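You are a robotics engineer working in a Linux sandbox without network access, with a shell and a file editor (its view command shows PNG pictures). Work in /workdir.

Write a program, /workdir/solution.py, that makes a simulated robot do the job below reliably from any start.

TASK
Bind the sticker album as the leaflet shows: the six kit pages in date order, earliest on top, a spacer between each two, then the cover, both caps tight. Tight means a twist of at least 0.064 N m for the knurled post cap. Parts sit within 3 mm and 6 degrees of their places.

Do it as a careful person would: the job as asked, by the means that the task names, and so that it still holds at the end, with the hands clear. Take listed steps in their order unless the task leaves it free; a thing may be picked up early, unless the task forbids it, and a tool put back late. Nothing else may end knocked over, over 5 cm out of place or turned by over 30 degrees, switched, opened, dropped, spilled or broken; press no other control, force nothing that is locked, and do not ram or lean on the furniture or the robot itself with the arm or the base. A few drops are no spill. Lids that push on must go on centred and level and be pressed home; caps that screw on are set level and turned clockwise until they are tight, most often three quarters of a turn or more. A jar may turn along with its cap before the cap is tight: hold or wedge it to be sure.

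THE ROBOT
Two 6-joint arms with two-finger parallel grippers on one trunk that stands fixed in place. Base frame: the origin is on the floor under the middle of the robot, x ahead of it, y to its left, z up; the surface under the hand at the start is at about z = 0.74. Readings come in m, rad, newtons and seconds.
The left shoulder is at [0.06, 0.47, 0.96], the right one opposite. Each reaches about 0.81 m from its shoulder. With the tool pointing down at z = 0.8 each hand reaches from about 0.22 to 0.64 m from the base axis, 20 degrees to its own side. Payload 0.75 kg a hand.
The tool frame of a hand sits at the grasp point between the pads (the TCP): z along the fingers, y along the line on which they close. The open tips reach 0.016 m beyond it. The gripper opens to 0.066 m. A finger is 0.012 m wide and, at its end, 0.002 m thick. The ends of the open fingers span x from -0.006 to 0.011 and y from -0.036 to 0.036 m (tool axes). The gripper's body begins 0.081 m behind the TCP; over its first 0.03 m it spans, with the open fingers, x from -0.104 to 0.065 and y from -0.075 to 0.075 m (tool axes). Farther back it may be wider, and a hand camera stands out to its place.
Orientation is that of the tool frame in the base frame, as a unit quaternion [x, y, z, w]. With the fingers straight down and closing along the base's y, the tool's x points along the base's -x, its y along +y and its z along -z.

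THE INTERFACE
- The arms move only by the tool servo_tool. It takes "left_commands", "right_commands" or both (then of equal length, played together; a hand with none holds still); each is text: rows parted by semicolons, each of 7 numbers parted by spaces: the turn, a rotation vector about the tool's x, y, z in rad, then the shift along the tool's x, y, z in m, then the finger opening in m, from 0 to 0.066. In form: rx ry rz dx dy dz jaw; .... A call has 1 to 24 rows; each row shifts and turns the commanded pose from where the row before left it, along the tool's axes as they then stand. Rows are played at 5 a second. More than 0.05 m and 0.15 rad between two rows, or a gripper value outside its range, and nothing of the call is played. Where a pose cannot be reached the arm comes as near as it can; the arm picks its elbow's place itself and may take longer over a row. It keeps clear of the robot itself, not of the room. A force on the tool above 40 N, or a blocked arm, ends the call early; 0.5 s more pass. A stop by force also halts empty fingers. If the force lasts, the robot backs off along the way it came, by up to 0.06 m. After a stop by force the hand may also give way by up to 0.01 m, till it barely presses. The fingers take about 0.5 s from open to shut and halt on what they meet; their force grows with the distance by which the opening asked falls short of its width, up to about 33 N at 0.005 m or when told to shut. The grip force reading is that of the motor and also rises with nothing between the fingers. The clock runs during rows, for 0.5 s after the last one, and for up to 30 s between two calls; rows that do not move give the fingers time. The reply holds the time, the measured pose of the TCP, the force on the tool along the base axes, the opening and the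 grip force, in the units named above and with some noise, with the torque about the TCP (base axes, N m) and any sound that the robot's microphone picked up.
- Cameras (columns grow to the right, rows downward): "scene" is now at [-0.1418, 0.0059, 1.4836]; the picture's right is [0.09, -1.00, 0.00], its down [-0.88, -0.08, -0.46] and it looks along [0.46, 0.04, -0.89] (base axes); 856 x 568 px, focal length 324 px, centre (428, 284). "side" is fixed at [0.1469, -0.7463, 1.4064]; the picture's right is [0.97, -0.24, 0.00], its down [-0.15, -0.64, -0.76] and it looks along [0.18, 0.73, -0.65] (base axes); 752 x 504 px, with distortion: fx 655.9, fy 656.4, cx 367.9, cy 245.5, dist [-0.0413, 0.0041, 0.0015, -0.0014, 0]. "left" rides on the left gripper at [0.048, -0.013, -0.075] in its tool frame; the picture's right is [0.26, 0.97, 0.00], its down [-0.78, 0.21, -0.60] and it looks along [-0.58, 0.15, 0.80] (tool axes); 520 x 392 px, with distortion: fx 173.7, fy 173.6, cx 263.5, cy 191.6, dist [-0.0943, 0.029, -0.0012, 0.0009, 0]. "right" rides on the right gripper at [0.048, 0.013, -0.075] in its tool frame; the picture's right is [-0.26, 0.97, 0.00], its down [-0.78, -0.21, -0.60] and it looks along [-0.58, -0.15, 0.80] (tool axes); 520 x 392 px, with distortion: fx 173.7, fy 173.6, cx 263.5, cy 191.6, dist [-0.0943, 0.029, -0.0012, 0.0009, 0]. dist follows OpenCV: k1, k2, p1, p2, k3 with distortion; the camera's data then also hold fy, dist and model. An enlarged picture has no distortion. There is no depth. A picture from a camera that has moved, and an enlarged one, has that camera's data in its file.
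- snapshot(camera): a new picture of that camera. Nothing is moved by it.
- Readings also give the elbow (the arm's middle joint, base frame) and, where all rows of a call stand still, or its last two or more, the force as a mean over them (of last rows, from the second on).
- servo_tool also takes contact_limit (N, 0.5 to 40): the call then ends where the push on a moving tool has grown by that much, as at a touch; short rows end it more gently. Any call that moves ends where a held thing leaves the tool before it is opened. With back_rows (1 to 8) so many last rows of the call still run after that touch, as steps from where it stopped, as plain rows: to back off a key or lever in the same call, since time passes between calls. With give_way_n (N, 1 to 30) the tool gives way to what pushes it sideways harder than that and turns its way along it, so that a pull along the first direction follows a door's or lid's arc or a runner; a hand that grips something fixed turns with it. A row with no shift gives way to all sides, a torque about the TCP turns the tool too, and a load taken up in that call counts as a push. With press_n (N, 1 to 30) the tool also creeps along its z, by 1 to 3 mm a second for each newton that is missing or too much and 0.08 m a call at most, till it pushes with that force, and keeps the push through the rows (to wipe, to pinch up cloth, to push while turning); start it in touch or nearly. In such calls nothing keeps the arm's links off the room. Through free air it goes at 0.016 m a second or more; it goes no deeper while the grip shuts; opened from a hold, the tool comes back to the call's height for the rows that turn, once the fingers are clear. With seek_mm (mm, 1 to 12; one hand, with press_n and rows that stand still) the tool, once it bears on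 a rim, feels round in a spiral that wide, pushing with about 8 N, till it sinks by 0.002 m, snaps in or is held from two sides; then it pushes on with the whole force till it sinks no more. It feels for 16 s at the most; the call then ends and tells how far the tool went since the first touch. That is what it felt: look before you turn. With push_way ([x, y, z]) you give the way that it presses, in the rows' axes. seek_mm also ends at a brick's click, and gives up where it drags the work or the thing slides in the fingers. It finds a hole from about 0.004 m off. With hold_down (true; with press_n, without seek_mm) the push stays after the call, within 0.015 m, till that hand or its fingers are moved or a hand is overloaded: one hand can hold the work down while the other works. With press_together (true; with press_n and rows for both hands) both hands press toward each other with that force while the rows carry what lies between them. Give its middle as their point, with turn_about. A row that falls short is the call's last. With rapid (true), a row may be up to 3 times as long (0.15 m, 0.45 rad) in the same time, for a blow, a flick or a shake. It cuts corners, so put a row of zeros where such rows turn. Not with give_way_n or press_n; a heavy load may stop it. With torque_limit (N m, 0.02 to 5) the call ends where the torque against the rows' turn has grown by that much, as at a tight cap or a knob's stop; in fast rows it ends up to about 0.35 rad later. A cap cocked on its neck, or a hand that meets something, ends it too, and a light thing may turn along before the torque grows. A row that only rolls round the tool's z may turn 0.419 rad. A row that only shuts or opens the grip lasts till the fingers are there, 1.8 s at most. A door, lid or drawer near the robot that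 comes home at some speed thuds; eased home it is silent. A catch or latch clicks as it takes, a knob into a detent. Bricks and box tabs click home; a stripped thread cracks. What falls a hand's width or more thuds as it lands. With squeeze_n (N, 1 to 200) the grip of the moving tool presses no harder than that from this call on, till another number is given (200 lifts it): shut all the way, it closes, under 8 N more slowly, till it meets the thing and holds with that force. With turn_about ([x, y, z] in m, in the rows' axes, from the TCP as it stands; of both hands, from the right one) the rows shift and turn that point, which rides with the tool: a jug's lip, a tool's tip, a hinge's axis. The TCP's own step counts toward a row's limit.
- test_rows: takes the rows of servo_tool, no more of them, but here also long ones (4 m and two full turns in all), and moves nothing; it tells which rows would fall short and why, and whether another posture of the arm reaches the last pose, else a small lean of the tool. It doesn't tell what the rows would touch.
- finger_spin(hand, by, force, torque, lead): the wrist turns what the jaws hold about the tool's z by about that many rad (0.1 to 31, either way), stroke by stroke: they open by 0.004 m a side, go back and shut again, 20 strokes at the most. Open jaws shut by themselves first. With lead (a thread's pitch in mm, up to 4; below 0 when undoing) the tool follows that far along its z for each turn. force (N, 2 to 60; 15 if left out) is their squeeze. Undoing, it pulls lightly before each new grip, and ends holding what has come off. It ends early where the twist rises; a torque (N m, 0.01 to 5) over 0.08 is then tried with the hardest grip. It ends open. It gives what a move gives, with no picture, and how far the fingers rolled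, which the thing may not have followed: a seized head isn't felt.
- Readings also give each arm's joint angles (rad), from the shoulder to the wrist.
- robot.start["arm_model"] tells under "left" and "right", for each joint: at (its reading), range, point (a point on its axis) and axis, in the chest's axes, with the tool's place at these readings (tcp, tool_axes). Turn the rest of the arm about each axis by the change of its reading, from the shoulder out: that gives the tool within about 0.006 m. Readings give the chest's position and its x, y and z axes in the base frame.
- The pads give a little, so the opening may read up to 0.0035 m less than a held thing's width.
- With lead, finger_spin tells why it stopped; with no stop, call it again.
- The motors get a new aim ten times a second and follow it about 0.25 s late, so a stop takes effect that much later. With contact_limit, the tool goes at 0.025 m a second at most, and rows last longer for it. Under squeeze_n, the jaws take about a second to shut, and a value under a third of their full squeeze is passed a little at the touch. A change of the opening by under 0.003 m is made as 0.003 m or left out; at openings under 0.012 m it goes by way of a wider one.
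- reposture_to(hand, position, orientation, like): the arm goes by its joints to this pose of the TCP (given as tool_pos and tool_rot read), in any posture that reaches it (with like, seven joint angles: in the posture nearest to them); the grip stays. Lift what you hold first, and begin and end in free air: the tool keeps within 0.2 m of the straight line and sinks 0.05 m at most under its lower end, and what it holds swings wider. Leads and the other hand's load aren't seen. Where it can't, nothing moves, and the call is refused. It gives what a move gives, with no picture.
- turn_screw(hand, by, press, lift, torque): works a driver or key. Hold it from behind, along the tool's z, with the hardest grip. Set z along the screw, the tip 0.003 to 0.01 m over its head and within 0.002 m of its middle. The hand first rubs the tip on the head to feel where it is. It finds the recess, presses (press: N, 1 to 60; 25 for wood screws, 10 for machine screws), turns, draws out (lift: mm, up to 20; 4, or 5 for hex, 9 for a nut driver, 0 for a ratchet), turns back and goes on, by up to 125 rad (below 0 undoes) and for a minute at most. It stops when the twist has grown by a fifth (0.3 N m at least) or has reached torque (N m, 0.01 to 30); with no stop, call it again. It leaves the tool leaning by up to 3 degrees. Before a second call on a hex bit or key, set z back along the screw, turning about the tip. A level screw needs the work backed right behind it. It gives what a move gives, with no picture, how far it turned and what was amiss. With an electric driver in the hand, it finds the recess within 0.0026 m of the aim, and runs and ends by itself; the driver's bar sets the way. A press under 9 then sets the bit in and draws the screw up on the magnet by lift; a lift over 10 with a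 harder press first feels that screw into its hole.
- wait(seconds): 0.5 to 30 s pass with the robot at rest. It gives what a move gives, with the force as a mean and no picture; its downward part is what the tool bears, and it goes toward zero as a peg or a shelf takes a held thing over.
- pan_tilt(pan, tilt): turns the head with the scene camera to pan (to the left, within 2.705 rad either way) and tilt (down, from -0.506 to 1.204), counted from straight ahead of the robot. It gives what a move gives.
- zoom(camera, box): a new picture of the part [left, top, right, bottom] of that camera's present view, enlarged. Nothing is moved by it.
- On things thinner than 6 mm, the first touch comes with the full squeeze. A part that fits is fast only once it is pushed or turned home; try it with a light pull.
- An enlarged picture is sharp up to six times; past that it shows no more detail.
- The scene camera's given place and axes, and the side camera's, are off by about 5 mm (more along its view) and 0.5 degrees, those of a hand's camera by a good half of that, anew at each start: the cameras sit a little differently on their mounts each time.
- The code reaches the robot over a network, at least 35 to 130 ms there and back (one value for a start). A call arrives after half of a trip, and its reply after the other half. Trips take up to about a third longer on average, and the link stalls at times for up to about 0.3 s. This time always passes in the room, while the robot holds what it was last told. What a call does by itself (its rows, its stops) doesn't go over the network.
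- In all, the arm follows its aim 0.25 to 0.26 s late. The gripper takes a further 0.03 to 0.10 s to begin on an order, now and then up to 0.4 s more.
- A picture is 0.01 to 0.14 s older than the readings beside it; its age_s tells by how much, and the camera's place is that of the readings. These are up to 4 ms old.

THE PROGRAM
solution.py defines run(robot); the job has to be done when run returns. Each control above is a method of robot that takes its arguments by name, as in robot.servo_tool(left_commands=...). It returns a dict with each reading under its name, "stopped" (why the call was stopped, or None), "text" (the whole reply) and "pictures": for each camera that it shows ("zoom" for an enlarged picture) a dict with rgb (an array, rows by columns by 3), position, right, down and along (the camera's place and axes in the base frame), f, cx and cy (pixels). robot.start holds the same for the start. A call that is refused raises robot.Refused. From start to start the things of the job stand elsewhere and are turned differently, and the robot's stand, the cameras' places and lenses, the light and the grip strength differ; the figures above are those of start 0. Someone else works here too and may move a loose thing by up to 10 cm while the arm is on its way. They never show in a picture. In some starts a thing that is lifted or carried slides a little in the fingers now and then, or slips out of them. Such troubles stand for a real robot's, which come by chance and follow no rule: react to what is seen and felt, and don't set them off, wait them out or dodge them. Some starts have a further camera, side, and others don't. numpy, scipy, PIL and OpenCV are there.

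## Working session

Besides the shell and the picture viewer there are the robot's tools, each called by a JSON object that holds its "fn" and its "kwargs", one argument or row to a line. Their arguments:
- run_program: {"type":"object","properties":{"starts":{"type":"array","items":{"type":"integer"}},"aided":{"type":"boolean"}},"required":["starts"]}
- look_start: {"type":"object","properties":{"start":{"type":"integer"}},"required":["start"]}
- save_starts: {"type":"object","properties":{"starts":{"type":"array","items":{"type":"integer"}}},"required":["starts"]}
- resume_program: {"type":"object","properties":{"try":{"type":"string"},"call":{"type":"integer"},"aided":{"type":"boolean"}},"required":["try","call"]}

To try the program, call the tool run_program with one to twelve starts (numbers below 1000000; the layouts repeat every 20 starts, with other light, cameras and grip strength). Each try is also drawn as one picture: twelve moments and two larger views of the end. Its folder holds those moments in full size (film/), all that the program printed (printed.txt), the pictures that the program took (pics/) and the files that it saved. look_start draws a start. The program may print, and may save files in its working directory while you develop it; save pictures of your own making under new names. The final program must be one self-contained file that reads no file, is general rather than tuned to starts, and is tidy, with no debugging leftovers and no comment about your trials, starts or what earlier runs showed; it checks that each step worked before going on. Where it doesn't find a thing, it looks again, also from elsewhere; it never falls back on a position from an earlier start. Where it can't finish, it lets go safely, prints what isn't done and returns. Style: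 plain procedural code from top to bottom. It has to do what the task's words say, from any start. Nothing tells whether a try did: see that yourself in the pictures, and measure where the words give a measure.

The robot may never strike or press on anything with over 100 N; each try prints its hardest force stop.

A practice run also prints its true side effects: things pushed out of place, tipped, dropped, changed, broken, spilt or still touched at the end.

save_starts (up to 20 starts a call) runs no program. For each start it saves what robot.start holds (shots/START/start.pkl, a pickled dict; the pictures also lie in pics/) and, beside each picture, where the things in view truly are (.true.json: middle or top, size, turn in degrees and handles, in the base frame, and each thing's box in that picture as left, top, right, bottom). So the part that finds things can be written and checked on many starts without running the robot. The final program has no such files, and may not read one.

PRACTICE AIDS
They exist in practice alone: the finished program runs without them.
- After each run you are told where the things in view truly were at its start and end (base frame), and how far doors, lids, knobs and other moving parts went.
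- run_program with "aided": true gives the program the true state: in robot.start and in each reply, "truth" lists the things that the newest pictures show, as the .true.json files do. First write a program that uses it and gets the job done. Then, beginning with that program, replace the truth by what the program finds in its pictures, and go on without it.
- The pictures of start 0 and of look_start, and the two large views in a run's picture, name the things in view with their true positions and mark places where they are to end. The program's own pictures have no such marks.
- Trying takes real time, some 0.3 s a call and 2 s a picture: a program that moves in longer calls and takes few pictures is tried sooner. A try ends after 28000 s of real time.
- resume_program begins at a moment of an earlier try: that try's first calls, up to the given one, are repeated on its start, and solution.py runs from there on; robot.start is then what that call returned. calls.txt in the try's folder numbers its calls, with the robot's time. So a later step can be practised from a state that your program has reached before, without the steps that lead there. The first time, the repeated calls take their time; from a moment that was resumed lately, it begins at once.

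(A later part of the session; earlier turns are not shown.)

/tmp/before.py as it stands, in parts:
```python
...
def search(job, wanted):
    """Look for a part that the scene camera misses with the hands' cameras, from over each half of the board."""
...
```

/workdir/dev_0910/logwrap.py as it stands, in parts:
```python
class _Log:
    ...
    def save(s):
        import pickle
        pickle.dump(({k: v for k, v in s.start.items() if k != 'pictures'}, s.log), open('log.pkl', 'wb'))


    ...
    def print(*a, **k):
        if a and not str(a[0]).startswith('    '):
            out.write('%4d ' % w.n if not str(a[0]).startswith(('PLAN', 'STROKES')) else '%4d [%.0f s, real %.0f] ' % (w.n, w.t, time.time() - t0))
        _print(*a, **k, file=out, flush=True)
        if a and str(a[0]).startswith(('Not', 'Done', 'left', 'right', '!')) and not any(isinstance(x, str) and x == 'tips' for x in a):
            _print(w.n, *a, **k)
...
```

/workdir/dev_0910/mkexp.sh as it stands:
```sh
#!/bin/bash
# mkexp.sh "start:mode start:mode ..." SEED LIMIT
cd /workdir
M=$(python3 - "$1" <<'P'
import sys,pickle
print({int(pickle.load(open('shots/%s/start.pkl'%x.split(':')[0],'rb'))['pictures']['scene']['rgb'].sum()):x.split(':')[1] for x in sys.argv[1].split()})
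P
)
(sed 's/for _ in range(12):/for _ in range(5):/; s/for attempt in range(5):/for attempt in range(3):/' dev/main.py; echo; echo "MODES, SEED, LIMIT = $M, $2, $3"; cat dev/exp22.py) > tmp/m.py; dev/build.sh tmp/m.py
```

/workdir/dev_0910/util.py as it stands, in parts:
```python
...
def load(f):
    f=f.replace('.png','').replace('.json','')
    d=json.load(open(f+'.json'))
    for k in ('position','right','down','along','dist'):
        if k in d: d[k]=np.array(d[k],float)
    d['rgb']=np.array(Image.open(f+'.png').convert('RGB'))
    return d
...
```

```bash
cd /workdir && ls runs/052_start4013 && head -3 runs/052_start4013/calls.txt | cut -c1-400; tail -30 runs/052_start4013/calls.txt | cut -c1-200; ls runs/052_start4013/film; ls runs/052_start4013/pics | wc -l; ls runs/052_start4013/pics | tail -5; ls dev
```

```text
calls.txt
film
film.png
pics
printed.txt
solution.py
1 2.4 s servo_tool
2 3.2 s reposture_to
3 4.3 s wait
934 1192.0 s servo_tool
935 1192.0 s snapshot
936 1193.1 s servo_tool
937 1195.1 s servo_tool
938 1195.9 s servo_tool
939 1198.0 s servo_tool
940 1199.1 s servo_tool
941 1200.9 s servo_tool
942 1201.8 s servo_tool
943 1203.8 s servo_tool
944 1203.8 s snapshot
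945 1204.9 s servo_tool
946 1206.7 s servo_tool
947 1207.8 s servo_tool
948 1209.8 s servo_tool
949 1210.8 s servo_tool
950 1212.7 s servo_tool
951 1213.5 s servo_tool
952 1215.5 s servo_tool
953 1215.6 s snapshot
954 1216.7 s servo_tool
955 1218.5 s servo_tool
956 1219.3 s servo_tool
957 1221.4 s servo_tool
958 1222.4 s servo_tool
959 1224.3 s servo_tool
960 1225.1 s servo_tool
961 1226.3 s servo_tool
962 1227.3 s servo_tool
963 1231.1 s servo_tool
00_0s.png
01_41s.png
02_88s.png
03_130s.png
04_203s.png
05_286s.png
06_446s.png
07_616s.png
08_758s.png
09_887s.png
10_1096s.png
11_1231s.png
618
976_right.png
985_right.json
985_right.png
994_right.json
994_right.png
a_geom.py
an1.py
an10.py
an11.py
an12.py
an13.py
an14.py
an15.py
an16.py
an17.py
an18.py
an19.py
an2.py
an20.py
an3.py
an4.py
an5.py
an6.py
an7.py
an8.py
an9.py
b_vis.py
board_test.py
build.sh
c_arm.py
cap_plan_test.py
capyaw.py
cmp_fits.py
collect_fits.py
d_look.py
dbg.py
e_hand.py
exp1.py
exp10.py
exp11.py
exp12.py
exp13.py
exp14.py
exp15.py
exp16.py
exp17.py
exp18.py
exp19.py
exp2.py
exp20.py
exp21.py
exp22.py
exp23.py
exp3.py
exp4.py
exp5.py
exp6.py
exp7.py
exp8.py
exp9.py
f_plan.py
final_0951.py
fit0.py
g_stack.py
h_caps.py
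kin.py
lagtrace.py
logwrap.py
main.py
mkexp.sh
moved.py
o1.py
o2.py
pic.py
plan_test.py
relook.py
replay.py
resurvey.py
slide.py
state.py
sum.py
sum2.py
tr.py
util.py
```

View /workdir/runs/052_start4013/film.png

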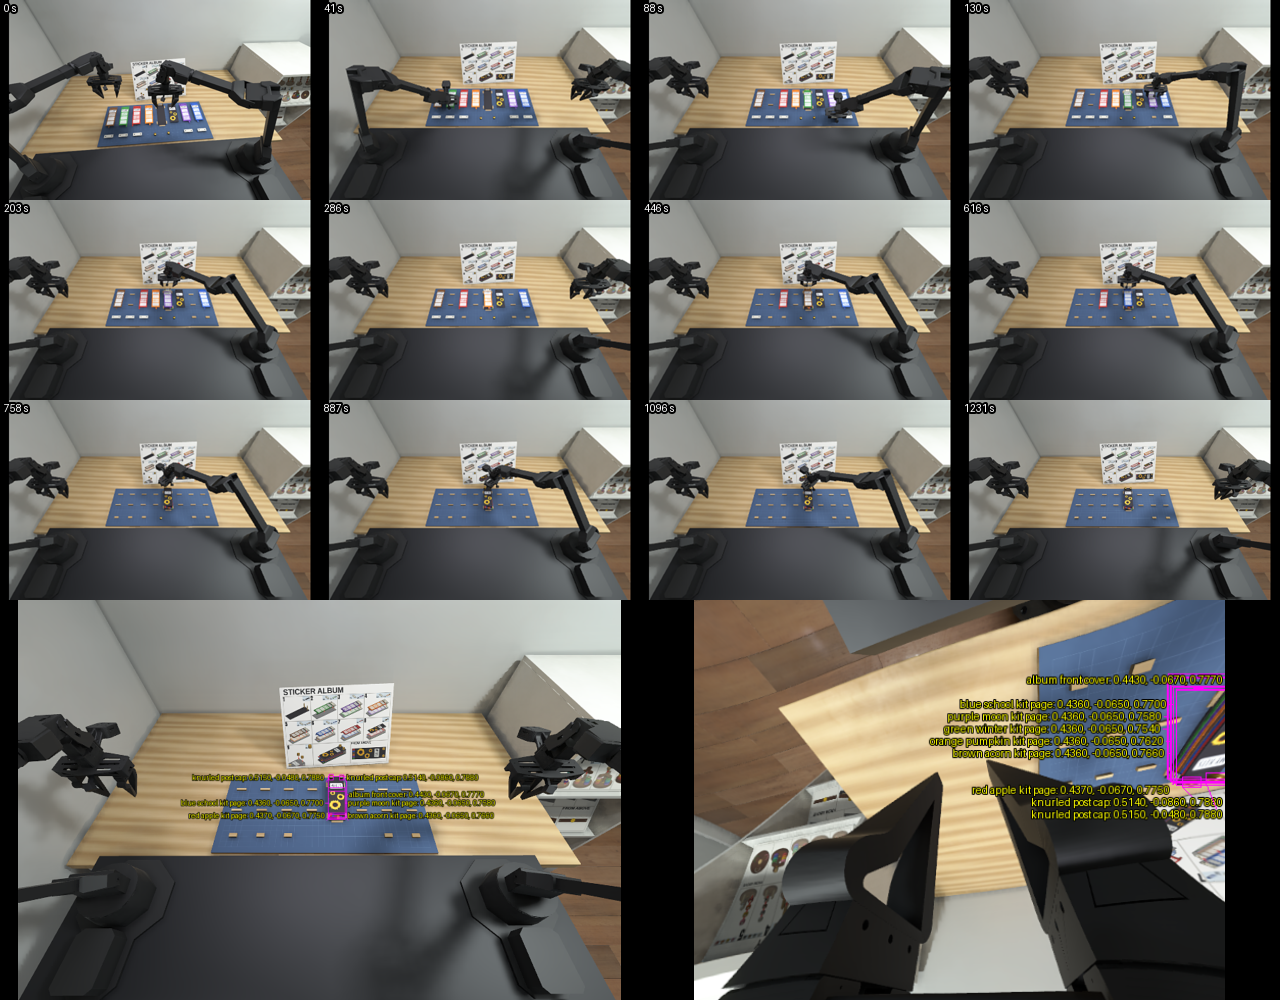

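```bash
cd /workdir && cat dev/capyaw.py | head -60; grep -n "dbg" dev/h_caps.py | cut -c1-260; cat dev/mkexp.sh; grep -l "twist" runs/*/debug.txt | tail -20
```

```text
import pickle,sys
for run in sys.argv[1:]:
    st,L=pickle.load(open('/workdir/runs/%s/log.pkl'%run,'rb')); print('==',run)
    seq=[[],[]]; back=[]
    by=[x for x in st['truth'] if 'back' in x['name']][0]['centre']
    for n,name,kw,r in L:
        tr=r.get('truth') or []
        for x in tr:
            if 'cap' in x['name'] and 0.786<x['centre'][2]<0.7925:
                s=seq[int(x['centre'][1]<by[1]-0.003)]; v=(int(x['yaw']),round(x['centre'][2]*1000-749),x['tilt'])
                if not s or s[-1][1]!=v: s.append((n,v))
            if 'front' in x['name'] and 0.775<x['centre'][2]<0.785:
                v=(round((x['centre'][0]-by[0]-0.007)*1000),round((x['centre'][1]-by[1])*1000),round(x['centre'][2]*1000-777),int(x['yaw']+90),x['tilt'])
                if not back or back[-1][1]!=v: back.append((n,v))
    for s in seq: print(' '.join('%d:%d/%d'%(n,v[0],v[1]) for n,v in s))
    print(' '.join('%d:%s'%(n,','.join(map(str,v))) for n,v in back))
29:    print("STROKES", arm["name"], "pitch %.0f from %.0f to %.0f worst %.1f" % (pitch / DEG, yaws[first] / DEG, yaws[last] / DEG, worst))  #dbg
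41:        print("  cap %.2f" % share, (gap(U, at_height(T, MAT_Z)) / UNITS).round(2))  #dbg
85:    report("open", arm, axis_at(work, last) @ work["grip"], job)  #dbg
99:    report("shut", arm, axis_at(work, angle) @ work["grip"], job)  #dbg
111:            report("leg %d stray %s trim %s" % (len(leg), (stray / MM).round(1), (trim / MM).round(1)), arm, forward(arm, leg[-1])[0] @ inv(arm["read"]) @ tips_of(arm), job)  #dbg
114:    report("eased", arm, axis_at(work, 0) @ held, job)  #dbg
146:            report("resettled", arm, ready, job)  #dbg
151:        print("stroke %.2f turns left" % (work["left"] / 2 / np.pi), grown, (place_as_read(arm, start) - origin) / MM)  #dbg
#!/bin/bash
# mkexp.sh "start:mode start:mode ..." SEED LIMIT
cd /workdir
M=$(python3 - "$1" <<'P'
import sys,pickle
out={}
for x in sys.argv[1].split():
    s,mode,*run=x.split(':')
    pic=pickle.load(open('shots/%s/start.pkl'%s,'rb'))['pictures']['scene']; rgb=pic['rgb']
    if run:
        from PIL import Image; import numpy as np, glob
        f=sorted(glob.glob('runs/%s_start%s/pics/000*scene.png'%(run[0],s))); print(f,file=sys.stderr)
        if f: rgb=np.array(Image.open(f[0]).convert('RGB'))
    out[tuple(round(float(v),4) for v in pic['position'])]=(mode,int(rgb.sum()))
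print(out)
P
)
(sed 's/for _ in range(12):/for _ in range(5):/; s/for attempt in range(5):/for attempt in range(3):/' dev/main.py; echo; echo "MODES, SEED, LIMIT = $M, $2, $3"; cat dev/exp22.py) > tmp/m.py; dev/build.sh tmp/m.py
runs/034_start34/debug.txt
runs/034_start38/debug.txt
runs/038_start58/debug.txt
runs/042_start2009/debug.txt
runs/042_start2011/debug.txt
runs/042_start2024/debug.txt
runs/043_start2008/debug.txt
runs/043_start2012/debug.txt
runs/043_start2015/debug.txt
runs/043_start2016/debug.txt
runs/043_start2017/debug.txt
runs/043_start2018/debug.txt
runs/043_start2022/debug.txt
```

```bash
cd /workdir && python3 - <<'EOF'
from PIL import Image, ImageDraw
S=[4000,4001,4003,4005,4006,4007,4010,4013,4014,4019]
W=Image.new('RGB',(5*400,2*420))
for i,s in enumerate(S):
    import glob
    f=sorted(glob.glob(f'runs/052_start{s}/film/11_*.png'))[0]
    im=Image.open(f).convert('RGB')
    w,h=im.size
    c=im.crop((int(w*.25),int(h*.15),int(w*.80),int(h*.85))).resize((400,340))
    W.paste(c,((i%5)*400,(i//5)*420+20))
    ImageDraw.Draw(W).text(((i%5)*400+5,(i//5)*420+5),str(s)+' '+str(im.size))
W.save('/tmp/ends052.png')
EOF
```

```text
(no output)
```

View /tmp/ends052.png

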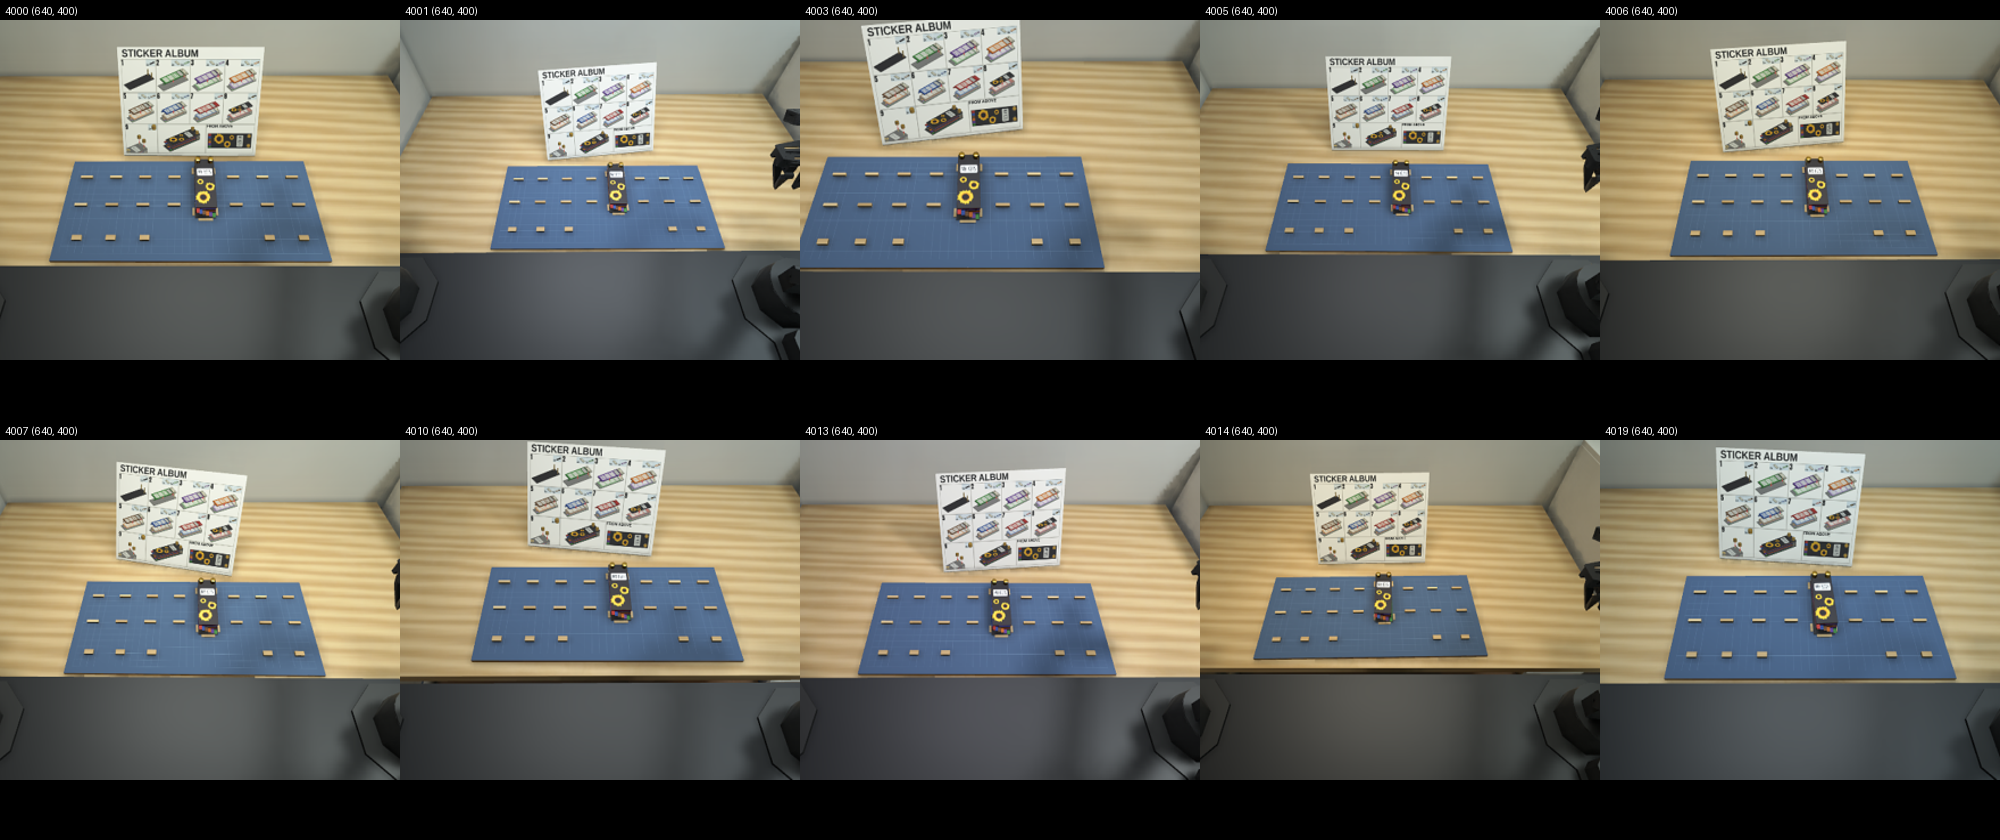

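```bash
cd /workdir && ls -d runs/03[3-9]* runs/04[0-3]*; python3 dev/capyaw.py 038_start58 034_start38 2>&1 | cut -c1-1500; for r in runs/042_start2024 runs/043_start2008 runs/043_start2012 runs/043_start2015 runs/043_start2016 runs/043_start2017; do echo $r; grep "^stroke\|tight" $r/debug.txt | awk '/^stroke/{printf "%s ", $2; next}{print}' | cut -c1-300; done; cat dev/logwrap.py | head -60; ls runs/*/calls.txt | wc -l
```

```text
runs/033_start3
runs/034_start34
runs/034_start38
runs/035_start35
runs/035_start38
runs/036_start35
runs/036_start38
runs/037_start23
runs/037_start58
runs/038_start58
runs/039_start2002
runs/039_start2004
runs/040_start2004
runs/040_start3009
runs/041_start2002
runs/041_start2004
runs/042_start2003
runs/042_start2009
runs/042_start2011
runs/042_start2024
runs/043_start2008
runs/043_start2012
runs/043_start2015
runs/043_start2016
runs/043_start2017
runs/043_start2018
runs/043_start2022
runs/043_start2023
== 038_start58
Traceback (most recent call last):
  File "/workdir/dev/capyaw.py", line 5, in <module>
    by=[x for x in st['truth'] if 'back' in x['name']][0]['centre']
       ~~~~~~~~~~~~~~~~~~~~~~~~~~~~~~~~~~~~~~~~~~~~~~~^^^
IndexError: list index out of range
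runs/042_start2024
 832 A cap is tight: the twist has grown by 0.110 N m.
 969 A cap is tight: the twist has grown by 0.130 N m.
runs/043_start2008
1027 A cap is tight: the twist has grown by 0.090 N m.
1161 A cap is tight: the twist has grown by 0.073 N m.
runs/043_start2012
 808 A cap is tight: the twist has grown by 0.083 N m.
 918 A cap is tight: the twist has grown by 0.097 N m.
runs/043_start2015
1081 A cap is tight: the twist has grown by 0.087 N m.
1210 A cap is tight: the twist has grown by 0.090 N m.
runs/043_start2016
 851 A cap is tight: the twist has grown by 0.203 N m.
 966 A cap is tight: the twist has grown by 0.127 N m.
runs/043_start2017
1011 A cap is tight: the twist has grown by 0.127 N m.
1168 A cap is tight: the twist has grown by 0.153 N m.


class _Log:
    def __init__(s, robot):
        s.r = robot; s.start = robot.start; s.Refused = robot.Refused; s.log = []; s.n = 0; s.t = 0
    def __getattr__(s, name):
        f = getattr(s.r, name)
        def g(**kw):
            s.n += 1
            r = f(**kw)
            s.t = r.get('time', s.t)
            s.truth = r.get('truth')
            import time
            s.log.append((s.n, name, kw, {'real': time.time(), **{k: v for k, v in r.items() if k != 'pictures'}}))
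            return r
        return g
    def save(s):
        import pickle
        pickle.dump(({k: v for k, v in s.start.items() if k != 'pictures'}, s.log), open('log.pkl', 'wb'))


_run, _print = run, print


def run(robot):
    global print
    import traceback, time
    t0 = time.time()
    w = _Log(robot)
    out = open('debug.txt', 'w')
    def print(*a, **k):
        if a and not str(a[0]).startswith('    '):
            out.write('%4d ' % w.n if not str(a[0]).startswith(('PLAN', 'STROKES')) else '%4d [%.0f s, real %.0f] ' % (w.n, w.t, time.time() - t0))
        _print(*a, **k, file=out, flush=True)
        if a and str(a[0]).startswith(('Not', 'Done', 'left', 'right', '!')) and not any(isinstance(x, str) and x == 'tips' for x in a):
            _print(w.n, *a, **k)
    try:
        _run(w)
    except Exception:
        _print(traceback.format_exc()[-700:])
    finally:
        out.write('END sim %.0f real %.0f' % (w.t, time.time() - t0))
        out.close()
        w.save()
161
```

```bash
cd /workdir && for s in 4000 4007 4013; do echo $s; awk '{print $1,$2,$4}' runs/052_start$s/calls.txt | tail -22 | tr '\n' ';'; echo; done; cat dev/replay.py | head -50; cat dev/state.py | head -60; cat dev/dbg.py | head -50
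```

```text
4000
965 1269.4 servo_tool;966 1271.2 servo_tool;967 1272.1 servo_tool;968 1275.1 servo_tool;969 1276.2 servo_tool;970 1278.2 servo_tool;971 1279.1 servo_tool;972 1282.0 servo_tool;973 1282.1 snapshot;974 1283.2 servo_tool;975 1285.1 servo_tool;976 1286.0 servo_tool;977 1289.0 servo_tool;978 1290.1 servo_tool;979 1291.9 servo_tool;980 1292.8 servo_tool;981 1295.5 servo_tool;982 1295.6 snapshot;983 1295.8 zoom;984 1297.7 servo_tool;985 1298.9 servo_tool;986 1302.8 servo_tool;
4007
944 1163.6 servo_tool;945 1164.3 servo_tool;946 1166.3 servo_tool;947 1167.3 servo_tool;948 1169.1 servo_tool;949 1169.9 servo_tool;950 1172.1 servo_tool;951 1172.1 snapshot;952 1173.2 servo_tool;953 1175.2 servo_tool;954 1176.0 servo_tool;955 1178.0 servo_tool;956 1179.0 servo_tool;957 1180.8 servo_tool;958 1181.6 servo_tool;959 1183.6 servo_tool;960 1183.7 snapshot;961 1183.8 zoom;962 1185.7 servo_tool;963 1186.7 servo_tool;964 1187.5 servo_tool;965 1191.1 servo_tool;
4013
942 1201.8 servo_tool;943 1203.8 servo_tool;944 1203.8 snapshot;945 1204.9 servo_tool;946 1206.7 servo_tool;947 1207.8 servo_tool;948 1209.8 servo_tool;949 1210.8 servo_tool;950 1212.7 servo_tool;951 1213.5 servo_tool;952 1215.5 servo_tool;953 1215.6 snapshot;954 1216.7 servo_tool;955 1218.5 servo_tool;956 1219.3 servo_tool;957 1221.4 servo_tool;958 1222.4 servo_tool;959 1224.3 servo_tool;960 1225.1 servo_tool;961 1226.3 servo_tool;962 1227.3 servo_tool;963 1231.1 servo_tool;
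"""replay.py RUN pics(comma) [source]: feed a logged run to the code; draw the last fit on the given pictures."""
import sys,pickle,glob,os,io,contextlib; sys.path.insert(0,'/workdir/dev'); os.chdir('/workdir')
import util, numpy as np, cv2
class End(BaseException): pass
class Fake:
    class Refused(Exception): pass
    def __init__(s,run,last=10**9):
        s.start,L=pickle.load(open(f'runs/{run}/log.pkl','rb')); s.L=[e for e in L if e[1]!='note']; s.i=0; s.last=last
        fs=util.piclist(run); s.files={}
        if os.path.exists(f'runs/{run}/pics/000_left.png'): s.start['pictures']={n:util.load(f'runs/{run}/pics/000_{n}.png') for n in ('left','right','scene')}
        else: fs=fs[len(fs)-sum(e[1] in('snapshot','zoom') for e in s.L):]
        for e in s.L:
            if e[1] in('snapshot','zoom') and fs: s.files[e[0]]=fs.pop(0)
        s.num=0
    def note(s,*a): pass
    def __getattr__(s,name):
        def g(**kw):
            j=s.i
            while j<len(s.L) and s.L[j][1]!=name: j+=1
            if j>=len(s.L): raise End()
            if j!=s.i: print('!! skipped',j-s.i,'calls to reach',name)
            e=s.L[j]; s.i=j+1; r=dict(e[3]); r['pictures']={}
            if e[0] in s.files:
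                f=s.files[e[0]]; s.num=int(os.path.basename(f).split('_')[0])
                if s.num>s.last: raise End()
                p=util.load(f); p['num']=s.num; r['pictures']={'zoom' if name=='zoom' else kw['camera']:p}
            return r
        return g
def load_code(src):
    text=open(src).read().split('\n\nclass _Log:')[0]; G={}; exec(compile(text,src,'exec'),G); return G
def replay(run,want,src='solution.py',hook=None,size=760,last=None):
    G=load_code(src); draws={}
    view_of,fit_edges=G['view_of'],G['fit_edges']
    def vo(p): v=view_of(p); v['num']=p.get('num',0); return v
    def fe(views,edges,T,*a,**k):
        out=fit_edges(views,edges,T,*a,**k)
        for v in views:
            if v.get('num') in want:
                k=size/v['rgb'].shape[1]
                if v['num'] not in draws: draws[v['num']]=cv2.resize(v['rgb'].astype(np.uint8),None,fx=k,fy=k,interpolation=cv2.INTER_CUBIC); cv2.putText(draws[v['num']],str(v['num']),(5,20),0,.7,(255,255,0),2)
                im=draws[v['num']]
                for e,s,f in zip(edges,out[2],out[3]):
                    if s:
                        a,b=((G['project'](v,G['apply'](out[0],[e[:3]-e[3:6],e[:3]+e[3:6]]))+.5)*k*16-8).round().astype(int)
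                        if abs(np.r_[a,b]).max()<40000: cv2.line(im,tuple(a),tuple(b),(0,255,0) if f else (255,0,0),1,cv2.LINE_AA,4)
        return out
    G['view_of'],G['fit_edges']=vo,fe
    if hook: hook(G)
    try: G['run'](Fake(run,last or (max(want) if want else 10**9)))
    except End: pass
"""state.py RUN [call]: replay a run with its own code, write the job as it was when call+1 was asked for to tmp/state_RUN.py"""
import sys,pickle,base64,zlib,io,contextlib; sys.path.insert(0,'/workdir/dev'); import replay
run=sys.argv[1]; last=int(sys.argv[2]) if len(sys.argv)>2 else 10**9
G=replay.load_code(f'runs/{run}/solution.py'); F=replay.Fake(run); F.L=[e for e in F.L if e[0]<=last]
keep={}
park=G['park']
def p(job,arm): keep['job']=job; return park(job,arm)
G['park']=p; G['print']=lambda *a,**k:None
send=G['send']
def s(job,arm,aims,**o):
    if F.i>=len(F.L): raise replay.End()
    return send(job,arm,aims,**o)
G['send']=s
try: G['run'](F)
except replay.End: pass
job=dict(keep['job']); job.pop('robot')
import numpy as np
job['wide']={k:{**v,'rgb':np.zeros(v['rgb'].shape,np.uint8)} for k,v in job['wide'].items()}
print(F.i,len(F.L),list(job['parts']),list(job['bound']))
open(f'tmp/state_{run}.py','w').write('\n\ndef saved_job(robot):\n    import pickle, base64, zlib\n    return {**pickle.loads(zlib.decompress(base64.b64decode(%r))), "robot": robot}\n'%base64.b64encode(zlib.compress(pickle.dumps(job))))


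UNITS = np.array([MM] * 3 + [DEG] * 3)
np.set_printoptions(suppress=True, precision=2, linewidth=200)


def report(what, arm, T, job):
    out = ""
    for x in getattr(job["robot"], "truth", None) or []:
        if "board" in x["name"] or "back" in x["name"]:
            out += " %s %s y%d t%d" % (x["name"].split()[1][1], ",".join("%d" % round(v * 1000) for v in x["centre"]), x["yaw"], x["tilt"])
    print("  " + what, (gap(tips_of(arm), T) / UNITS).round(1), arm["force"].round(), "%.2f" % arm["torque"][2], out)
```

```bash
cd /workdir && cat > /tmp/cy.py <<'EOF'
import pickle,sys,glob,os
for run in sys.argv[1:]:
    p='/workdir/runs/%s/log.pkl'%run
    if not os.path.exists(p): continue
    st,L=pickle.load(open(p,'rb'))
    seq={}
    for n,name,kw,r in L:
        cs=[x for x in (r.get('truth') or []) if 'cap' in x['name'] and 0.786<x['centre'][2]<0.7925]
        for x in cs:
            ks=[k for k in seq if abs(k-x['centre'][1])<0.015]
            k=ks[0] if ks else x['centre'][1]
            s=seq.setdefault(k,[]); v=int(x['yaw'])
            if not s or s[-1][1]!=v: s.append((n,v,round(x['centre'][2]*1000-749)))
    if seq:
        print('==',run,len(L))
        for k,s in seq.items(): print('  %.3f'%k,' '.join('%d:%d/%d'%e for e in s))
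EOF
python3 /tmp/cy.py $(ls runs | grep -E '^0(2[5-9]|3[0-9])_') | cut -c1-700
```

```text
== 030_start30 846
  -0.095 617:-19/42 684:-126/42 685:-127/42 688:-126/42 689:134/42 690:135/42 693:29/41 697:28/41 698:-79/41 699:-78/41 702:177/41 703:178/41 704:177/41 707:70/41 708:71/41 710:70/41 711:-36/40 713:-37/40 716:-141/40 719:-142/40 720:112/40 725:6/40 726:7/40 729:-97/39 733:-98/40 734:156/39 738:50/39 743:-5/39 747:-20/39 782:-19/39 784:-20/39 789:-19/39 790:-20/39 791:-19/39 794:-20/39 798:-19/39 799:-20/39 802:-19/39 808:-20/39 809:-19/39 817:-20/39 818:-19/39 826:-20/39 828:-19/39 829:-20/39
  -0.133 660:45/42 702:44/42 703:45/42 715:44/42 716:45/42 718:44/42 747:43/42 748:44/42 752:43/42 754:44/42 755:43/42 776:-78/42 781:162/42 784:161/42 785:40/41 789:39/41 790:-83/41 791:-82/41 794:157/41 795:158/41 799:37/40 800:38/40 803:-85/40 804:-84/40 805:-85/40 808:154/40 809:155/40 812:35/40 816:36/40 817:-86/39 821:153/39 826:46/39 830:44/39
== 030_start35 1094
  -0.095 818:-75/42 898:-76/43 899:-158/42 904:114/42 905:113/42 907:110/42 908:22/41 913:-65/41 917:-146/41 918:-145/41 922:135/41 923:136/41 925:135/41 926:59/41 931:-23/41 932:-22/41 934:-23/41 935:-105/40 940:175/40 943:176/40 944:97/40 949:18/40 953:-66/40 958:-147/39 962:133/39 967:57/39 968:58/39 971:-24/39 976:-71/39 980:-75/39 1082:-76/39 1083:-75/39 1087:-76/39 1088:-75/39
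  -0.133 876:126/42 895:127/42 901:125/42 906:124/42 910:123/42 915:121/42 919:119/42 926:118/42 927:119/42 928:117/42 937:115/42 942:114/42 945:115/42 946:113/42 951:110/42 955:106/42 960:103/42 967:102/42 968:103/42 969:102/42 1010:7/42 1014:6/42 1015:-89/42 1019:176/41 1024:81/41 1028:-14/41 1033:-110/41 1034:-111/41 1037:153/40 1038:152/41 1042:56/40 1043:55/40 1046:-40/40 1050:-41/40 1051:-134/40 1055:135/40 1060:44/39 1064:-46/39 1069:-133/39 1073:138/39 1078:125/39 1082:124/39 1083:125/39 1087:124/39 1088:125/39
== 034_start34 1068
  0.005 775:-96/42 815:-95/42 837:-159/42 841:-158/42 842:134/42 846:77/42 850:76/42 851:11/42 852:10/42 855:-52/41 860:-116/41 864:178/41 869:118/41 872:119/41 873:53/41 878:-11/41 882:-76/41 883:-75/41 884:-76/41 886:-75/41 887:-140/40 891:157/40 896:91/40 899:92/40 900:28/40 904:29/40 905:-38/40 906:-37/40 909:-101/40 910:-100/40 911:-101/40 913:-100/40 914:-166/39 918:129/39 922:130/39 923:66/39 927:0/39 932:-59/39 935:-58/39 936:-88/39 941:-96/39 967:-95/39 988:-96/39 989:-95/39 1056:-96/39
  -0.032 815:-67/42 895:-68/42 896:-67/42 897:-68/42 899:-67/42 901:-68/42 904:-67/42 907:-68/42 909:-67/42 915:-68/42 918:-67/42 919:-68/42 923:-67/42 924:-68/42 927:-67/42 928:-68/42 932:-67/42 933:-68/42 935:-67/42 942:-68/42 943:-67/42 944:-68/42 945:-67/42 946:-68/42 966:-145/42 971:140/42 972:139/42 974:140/42 975:66/42 980:-9/41 984:-84/41 989:-159/41 990:-158/41 992:-159/41 993:125/41 994:124/41 998:49/41 1002:-23/41 1007:-99/40 1011:-173/40 1012:-172/40 1016:117/40 1020:41/40 1025:-23/40 1029:-98/40 1030:-99/40 1033:-98/40 1034:-173/39 1038:114/39 1043:36/39 1047:-39/39 1052:-58/39 1056:-62/39 1061:-66/39
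== 034_start38 1153
  0.055 773:54/42 777:53/42 820:54/42 843:-3/42 844:-2/42 848:-59/42 852:-121/42 857:-180/42 858:-179/42 861:124/41 866:63/41 870:2/41 875:-57/41 879:-119/41 883:-118/41 884:-179/41 887:-180/41 888:121/41 893:60/40 897:0/40 902:-60/40 905:-59/40 906:-121/40 911:179/40 912:180/40 915:120/40 920:59/40 924:0/40 929:-60/39 933:-121/39 938:179/39 940:180/39 942:120/39 946:122/39 947:77/39 951:54/39 952:53/39 959:54/39 960:53/39 978:54/39 1026:55/42 1029:54/40 1057:-81/40 1061:-125/40 1066:-172/40 1070:146/40 1072:145/40 1075:99/40 1076:98/41 1079:56/40 1084:9/40 1086:8/40 1088:-34/40 1093:-81/40 1097:-124/40 1102:-171/40 1106:146/40 1107:147/40 1111:99/40 1113:100/39 1119:101/39
  0.017 820:27/42 980:-19/42 981:-18/42 984:-19/42 985:-66/42 986:-67/43 989:-121/42 994:-169/42 998:146/41 1003:99/41 1007:55/41 1011:56/41 1012:9/41 1016:-35/41 1021:-82/41 1025:-126/41 1026:-125/42 1029:-126/41
  0.032 1023:-82/41 1027:-125/41 1030:-172/41 1034:145/41 1039:99/41 1040:98/41 1043:55/41 1044:56/41 1045:55/41 1048:9/40 1049:8/41 1052:-35/40 1058:-82/41
  0.070 1023:55/39 1030:54/40 1031:55/41 1034:54/39 1035:55/41 1039:54/40 1040:55/42
  0.085 1075:55/40 1090:56/39 1093:55/41 1094:56/43 1102:55/42 1104:56/39 1106:55/42 1108:56/39
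  0.101 1113:56/39
== 035_start35 171
  -0.094 70:-74/42 93:-75/42 94:-157/42 99:122/42 128:121/42 130:115/42 131:108/42 132:100/42 133:93/42 134:85/42 135:77/42 136:70/42 137:63/42 138:55/42 139:48/42 140:41/42 157:34/42 158:27/42 159:20/42 160:12/42 161:6/41 162:-1/42 163:-8/42 164:-15/41 165:-22/41 166:-30/41 167:-37/41
== 035_start38 149
  0.016 68:44/42 84:45/42 92:5/42 97:-37/43 118:-36/43 120:-42/43 123:-63/43 124:-70/42 125:-77/42 126:-83/42 139:-88/43 140:-94/43 143:-113/43 144:-120/42 145:-126/42
== 036_start35 136
  -0.094 58:-74/42 79:-75/42 80:-122/43 81:-159/42 85:-160/42 86:151/42 87:113/42 91:69/42 92:31/42 93:32/41 97:-12/41 98:-49/41 99:-48/41 102:-86/41 103:-122/41 108:-167/41 109:156/41 113:111/41 114:75/41 119:31/41 120:-6/41 123:-5/41 124:-49/41 125:-85/40 126:-84/40 130:-128/40 131:-164/40 132:-163/40
== 036_start38 160
  0.017 81:45/42 103:46/43 105:4/43 110:-18/43 111:-38/42 112:-37/42 115:-63/42 116:-83/42 121:-107/43 122:-126/42 126:-152/42 127:-173/42 128:-172/42 132:163/42 133:143/41 134:144/42 137:118/42 138:98/41 139:99/42 143:74/41 144:54/41 145:55/42 147:56/41 148:29/42 149:8/41 150:9/41 154:-16/41 155:-36/41
== 037_start23 891
  0.055 688:135/42 765:134/42 766:72/43 767:22/42 772:-33/42 773:-82/42 777:-138/42 778:173/42 780:172/41 783:115/41 784:64/41 788:18/41 789:-30/41 794:-76/41 795:-122/41 799:-164/41 800:148/41 805:94/41 806:46/41 809:45/41 810:-17/40 811:-67/40 816:-114/40 817:-162/40 821:157/40 822:108/40 827:65/40 828:17/40 832:-33/40 833:-81/39
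  0.017 744:135/42
== 038_start58 696
  0.055 257:56/42 324:22/42 325:-6/42 329:-5/42 330:-42/42 331:-71/42 335:-107/42 336:-135/42 341:-171/42 342:160/41 346:123/41 347:93/41 352:58/41 353:31/41 357:-6/41 358:-37/41 363:-71/41 364:-98/41 368:-134/41 369:-164/41 374:161/41 375:133/41 379:97/40 380:68/40 384:67/41 385:31/40 386:1/40 389:0/41 390:-35/40 391:-64/40 396:-101/40 397:-131/40 398:-132/40 401:-167/40 402:165/40 406:164/40 407:128/40 408:99/40 409:98/40 412:63/40 413:34/40 418:-3/39 419:-33/39 423:-68/39 424:-96/39 429:-133/39 430:-162/39 431:-163/39 434:162/39 435:134/39 440:104/39 441:76/39 444:75/39 445:56/39 489:57/39 490:56/39 495:57/39 497:56/39 498:57/39 499:56/39 500:57/39 501:56/39 506:57/39 507:56/39 520:57/39 
  0.016 301:30/42 379:29/42 380:30/42 382:29/42 386:30/42 387:29/42 389:30/42 390:29/42 391:30/42 392:29/42 397:30/42 398:29/42 402:30/42 403:29/42 408:30/42 411:29/42 413:30/42 418:29/42 419:30/42 423:29/42 424:30/42 429:29/42 430:30/42 432:29/42 433:30/42 434:29/42 435:30/42 439:29/42 441:30/42 443:29/42 444:30/42 446:29/42 450:30/42 451:29/42 456:30/42 458:29/42 478:10/42 479:-8/42 480:-7/42 484:-25/42 485:-39/42 487:-38/42 489:-59/42 490:-82/42 491:-81/42 495:-101/42 496:-122/42 500:-143/42 501:-163/42 506:176/42 507:154/42 508:153/42 511:133/41 512:111/41 514:112/42 517:91/41 518:70/41 519:71/42 522:51/41 523:30/41 528:11/41 529:-9/41 531:-8/41 533:-27/41 534:-47/41 536:-46/41 539:-64/4
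```

```bash
cd /workdir && for r in runs/042_start2024 runs/043_start2008 runs/043_start2012 runs/043_start2015 runs/043_start2016 runs/043_start2017 runs/043_start2018 runs/043_start2022 runs/042_start2009 runs/042_start2011; do echo $r; python3 - $r <<'EOF'
import sys,re
out=[];last=None
for l in open(sys.argv[1]+'/debug.txt'):
    if ' leg ' in l or l.strip().split(' ')[1:2]==['leg']:
        m=re.findall(r'\] (-?\d\.\d\d)',l); last=m[-1] if m else '?'
    if 'stroke ' in l and 'turns left' in l:
        out.append('%s(%s)'%(last,re.search(r'stroke (\S+)',l).group(1)))
    if 'is tight' in l: print('  ',' '.join(out)); out=[]
EOF
done
```

```text
runs/042_start2024
   0.05(3.68) 0.07(3.36) 0.04(3.04) 0.04(2.72) 0.01(2.40) 0.06(2.08) 0.03(1.76) 0.04(1.44) 0.06(1.13) 0.04(0.81) 0.04(0.49) 0.08(0.17) 0.15(0.04) 0.17(-0.04) 0.15(-0.12) 0.13(-0.21)
   0.08(3.72) 0.09(3.44) 0.07(3.17) 0.06(2.89) 0.09(2.61) 0.09(2.33) 0.04(2.06) 0.06(1.78) 0.04(1.50) -0.01(1.22) 0.03(0.94) 0.07(0.67) 0.07(0.39) 0.04(0.11) 0.11(0.03) 0.19(-0.06) 0.21(-0.14) 0.20(-0.22)
runs/043_start2008
   0.02(3.74) 0.03(3.47) 0.03(3.21) 0.03(2.94) 0.04(2.68) 0.03(2.42) 0.07(2.15) 0.03(1.89) 0.06(1.63) 0.03(1.36) 0.05(1.10) 0.00(0.83) 0.09(0.57) 0.05(0.31) 0.11(0.04) 0.10(-0.04) 0.11(-0.12) 0.15(-0.21)
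   0.07(3.78) 0.07(3.56) 0.10(3.33) 0.08(3.11) 0.11(2.89) 0.10(2.67) 0.06(2.44) 0.07(2.22) 0.03(2.00) 0.04(1.78) 0.04(1.56) 0.02(1.33) 0.01(1.11) 0.10(0.89) 0.03(0.67) 0.03(0.44) 0.02(0.22) 0.15(0.04) 0.08(-0.04) 0.14(-0.12) 0.14(-0.21) 0.15(-0.29)
runs/043_start2012
   0.01(3.68) 0.04(3.36) 0.03(3.04) 0.04(2.72) -0.01(2.40) 0.02(2.08) 0.06(1.76) 0.03(1.44) 0.02(1.13) 0.03(0.81) 0.02(0.49) 0.04(0.17) 0.10(0.04) 0.08(-0.04) 0.12(-0.12) 0.14(-0.21)
   0.09(3.71) 0.10(3.42) 0.07(3.12) 0.07(2.83) 0.02(2.54) 0.07(2.25) 0.08(1.96) 0.07(1.67) 0.06(1.38) 0.05(1.08) 0.09(0.79) 0.05(0.50) 0.08(0.21) 0.17(0.04) 0.19(-0.04) 0.14(-0.12) 0.17(-0.21)
runs/043_start2015
   0.06(3.76) 0.06(3.53) 0.06(3.29) 0.06(3.06) 0.05(2.82) 0.07(2.58) 0.05(2.35) 0.08(2.11) 0.06(1.87) -0.01(1.64) 0.07(1.40) 0.10(1.17) 0.07(0.93) 0.10(0.69) 0.04(0.46) 0.03(0.22) 0.11(0.04) 0.15(-0.04) 0.12(-0.12) 0.17(-0.21)
   0.12(3.78) 0.13(3.56) 0.15(3.33) 0.09(3.11) 0.08(2.89) 0.08(2.67) 0.09(2.44) 0.08(2.22) 0.07(2.00) 0.06(1.78) 0.06(1.56) 0.07(1.33) 0.10(1.11) 0.07(0.89) 0.10(0.67) 0.05(0.44) 0.06(0.22) 0.18(0.04) 0.19(-0.04) 0.17(-0.12) 0.18(-0.21)
runs/043_start2016
   0.03(3.58) 0.02(3.17) 0.02(2.75) 0.02(2.33) -0.04(1.92) 0.03(1.50) -0.02(1.08) 0.05(0.67) 0.03(0.25) 0.08(0.04) 0.21(-0.04) 0.22(-0.12) 0.24(-0.21)
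   0.04(3.68) 0.01(3.36) 0.02(3.04) 0.07(2.72) 0.02(2.40) 0.03(2.08) 0.05(1.76) 0.03(1.44) 0.07(1.13) 0.01(0.81) 0.05(0.49) 0.00(0.17) 0.08(0.04) 0.15(-0.04) 0.15(-0.12) 0.17(-0.21)
runs/043_start2017
   0.02(3.78) 0.03(3.56) 0.04(3.33) 0.09(3.11) 0.10(2.89) 0.01(2.67) 0.01(2.44) 0.04(2.22) 0.06(2.00) 0.07(1.78) 0.06(1.56) 0.03(1.33) 0.03(1.11) 0.03(0.89) 0.06(0.67) 0.00(0.44) 0.01(0.22) 0.05(0.04) 0.17(-0.04) 0.18(-0.12) 0.15(-0.21)
   0.08(3.82) 0.09(3.64) 0.09(3.46) 0.09(3.28) 0.07(3.10) 0.09(2.92) 0.08(2.74) 0.07(2.56) 0.07(2.37) 0.07(2.19) 0.08(2.01) 0.04(1.83) 0.06(1.65) 0.04(1.47) 0.10(1.29) 0.11(1.11) 0.08(0.93) 0.07(0.75) 0.02(0.57) 0.06(0.39) 0.07(0.21) 0.17(0.04) 0.24(-0.04) 0.25(-0.12) 0.21(-0.21)
runs/043_start2018
   0.11(3.82) 0.08(3.64) 0.08(3.46) 0.12(3.28) 0.14(3.10) 0.10(2.92) 0.13(2.74) 0.09(2.56) 0.11(2.37) 0.08(2.19) 0.10(2.01) 0.08(1.83) 0.11(1.65) 0.10(1.47) 0.09(1.29) 0.06(1.11) 0.08(0.93) 0.11(0.75) 0.09(0.57) 0.10(0.39) 0.08(0.21) 0.08(0.04) 0.08(-0.04) 0.14(-0.12) 0.20(-0.21) 0.19(-0.29)
   0.07(3.86) 0.06(3.72) 0.05(3.58) 0.02(3.44) 0.09(3.31) 0.07(3.17) 0.07(3.03) 0.06(2.89) 0.04(2.75) 0.08(2.61) 0.09(2.47) 0.04(2.33) 0.03(2.19) 0.06(2.06) 0.03(1.92) 0.08(1.78) 0.09(1.64) 0.06(1.50) 0.02(1.36) 0.01(1.22) 0.06(1.08) 0.05(0.94) 0.11(0.81) 0.09(0.67) 0.04(0.53) 0.05(0.39) 0.08(0.25) 0.04(0.11) 0.00(0.03) 0.08(-0.06) 0.08(-0.14) 0.05(-0.22) 0.08(-0.31) 0.11(-0.39) 0.14(-0.47) 0.14(-0.56)
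runs/043_start2022
   0.09(3.78) 0.08(3.56) 0.10(3.33) 0.05(3.11) 0.09(2.89) 0.08(2.67) 0.07(2.44) 0.05(2.22) 0.09(2.00) 0.06(1.78) 0.06(1.56) 0.11(1.33) 0.09(1.11) 0.07(0.89) 0.03(0.67) 0.02(0.44) 0.08(0.22) 0.16(0.04) 0.19(-0.04) 0.17(-0.12) 0.17(-0.21)
   0.05(3.82) 0.05(3.64) 0.05(3.46) 0.06(3.28) 0.04(3.10) 0.10(2.92) 0.02(2.74) 0.06(2.56) 0.08(2.37) 0.09(2.19) 0.07(2.01) 0.04(1.83) 0.10(1.65) 0.02(1.47) 0.07(1.29) 0.07(1.11) 0.09(0.93) 0.04(0.75) 0.04(0.57) 0.07(0.39) 0.06(0.21) 0.09(0.04) 0.31(-0.04) 0.28(-0.12) 0.28(-0.21)
runs/042_start2009
   0.06(3.58) 0.06(3.17) 0.01(2.75) -0.01(2.33) 0.05(1.92) 0.04(1.50) 0.04(1.08) 0.00(0.67) 0.00(0.25) 0.03(0.04) 0.15(-0.04) 0.16(-0.12) 0.17(-0.21)
   -0.01(3.68) 0.03(3.36) 0.06(3.04) 0.03(2.72) 0.07(2.40) -0.01(2.08) 0.00(1.76) 0.04(1.44) 0.05(1.13) 0.05(0.81) 0.01(0.49) 0.03(0.17) 0.06(0.04) 0.17(-0.04) 0.15(-0.12) 0.11(-0.21)
runs/042_start2011
   0.08(3.68) 0.01(3.36) 0.04(3.04) 0.03(2.72) 0.07(2.40) 0.02(2.08) 0.01(1.76) 0.06(1.44) 0.04(1.13) 0.03(0.81) 0.02(0.49) 0.02(0.17) 0.16(0.04) 0.14(-0.04) 0.17(-0.12) 0.18(-0.21)
   0.08(3.72) 0.06(3.44) 0.05(3.17) 0.10(2.89) 0.05(2.61) 0.02(2.33) 0.08(2.06) 0.08(1.78) 0.10(1.50) 0.04(1.22) 0.09(0.94) 0.08(0.67) 0.06(0.39) 0.08(0.11) 0.13(0.03) 0.19(-0.06) 0.18(-0.14) 0.17(-0.22)
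```

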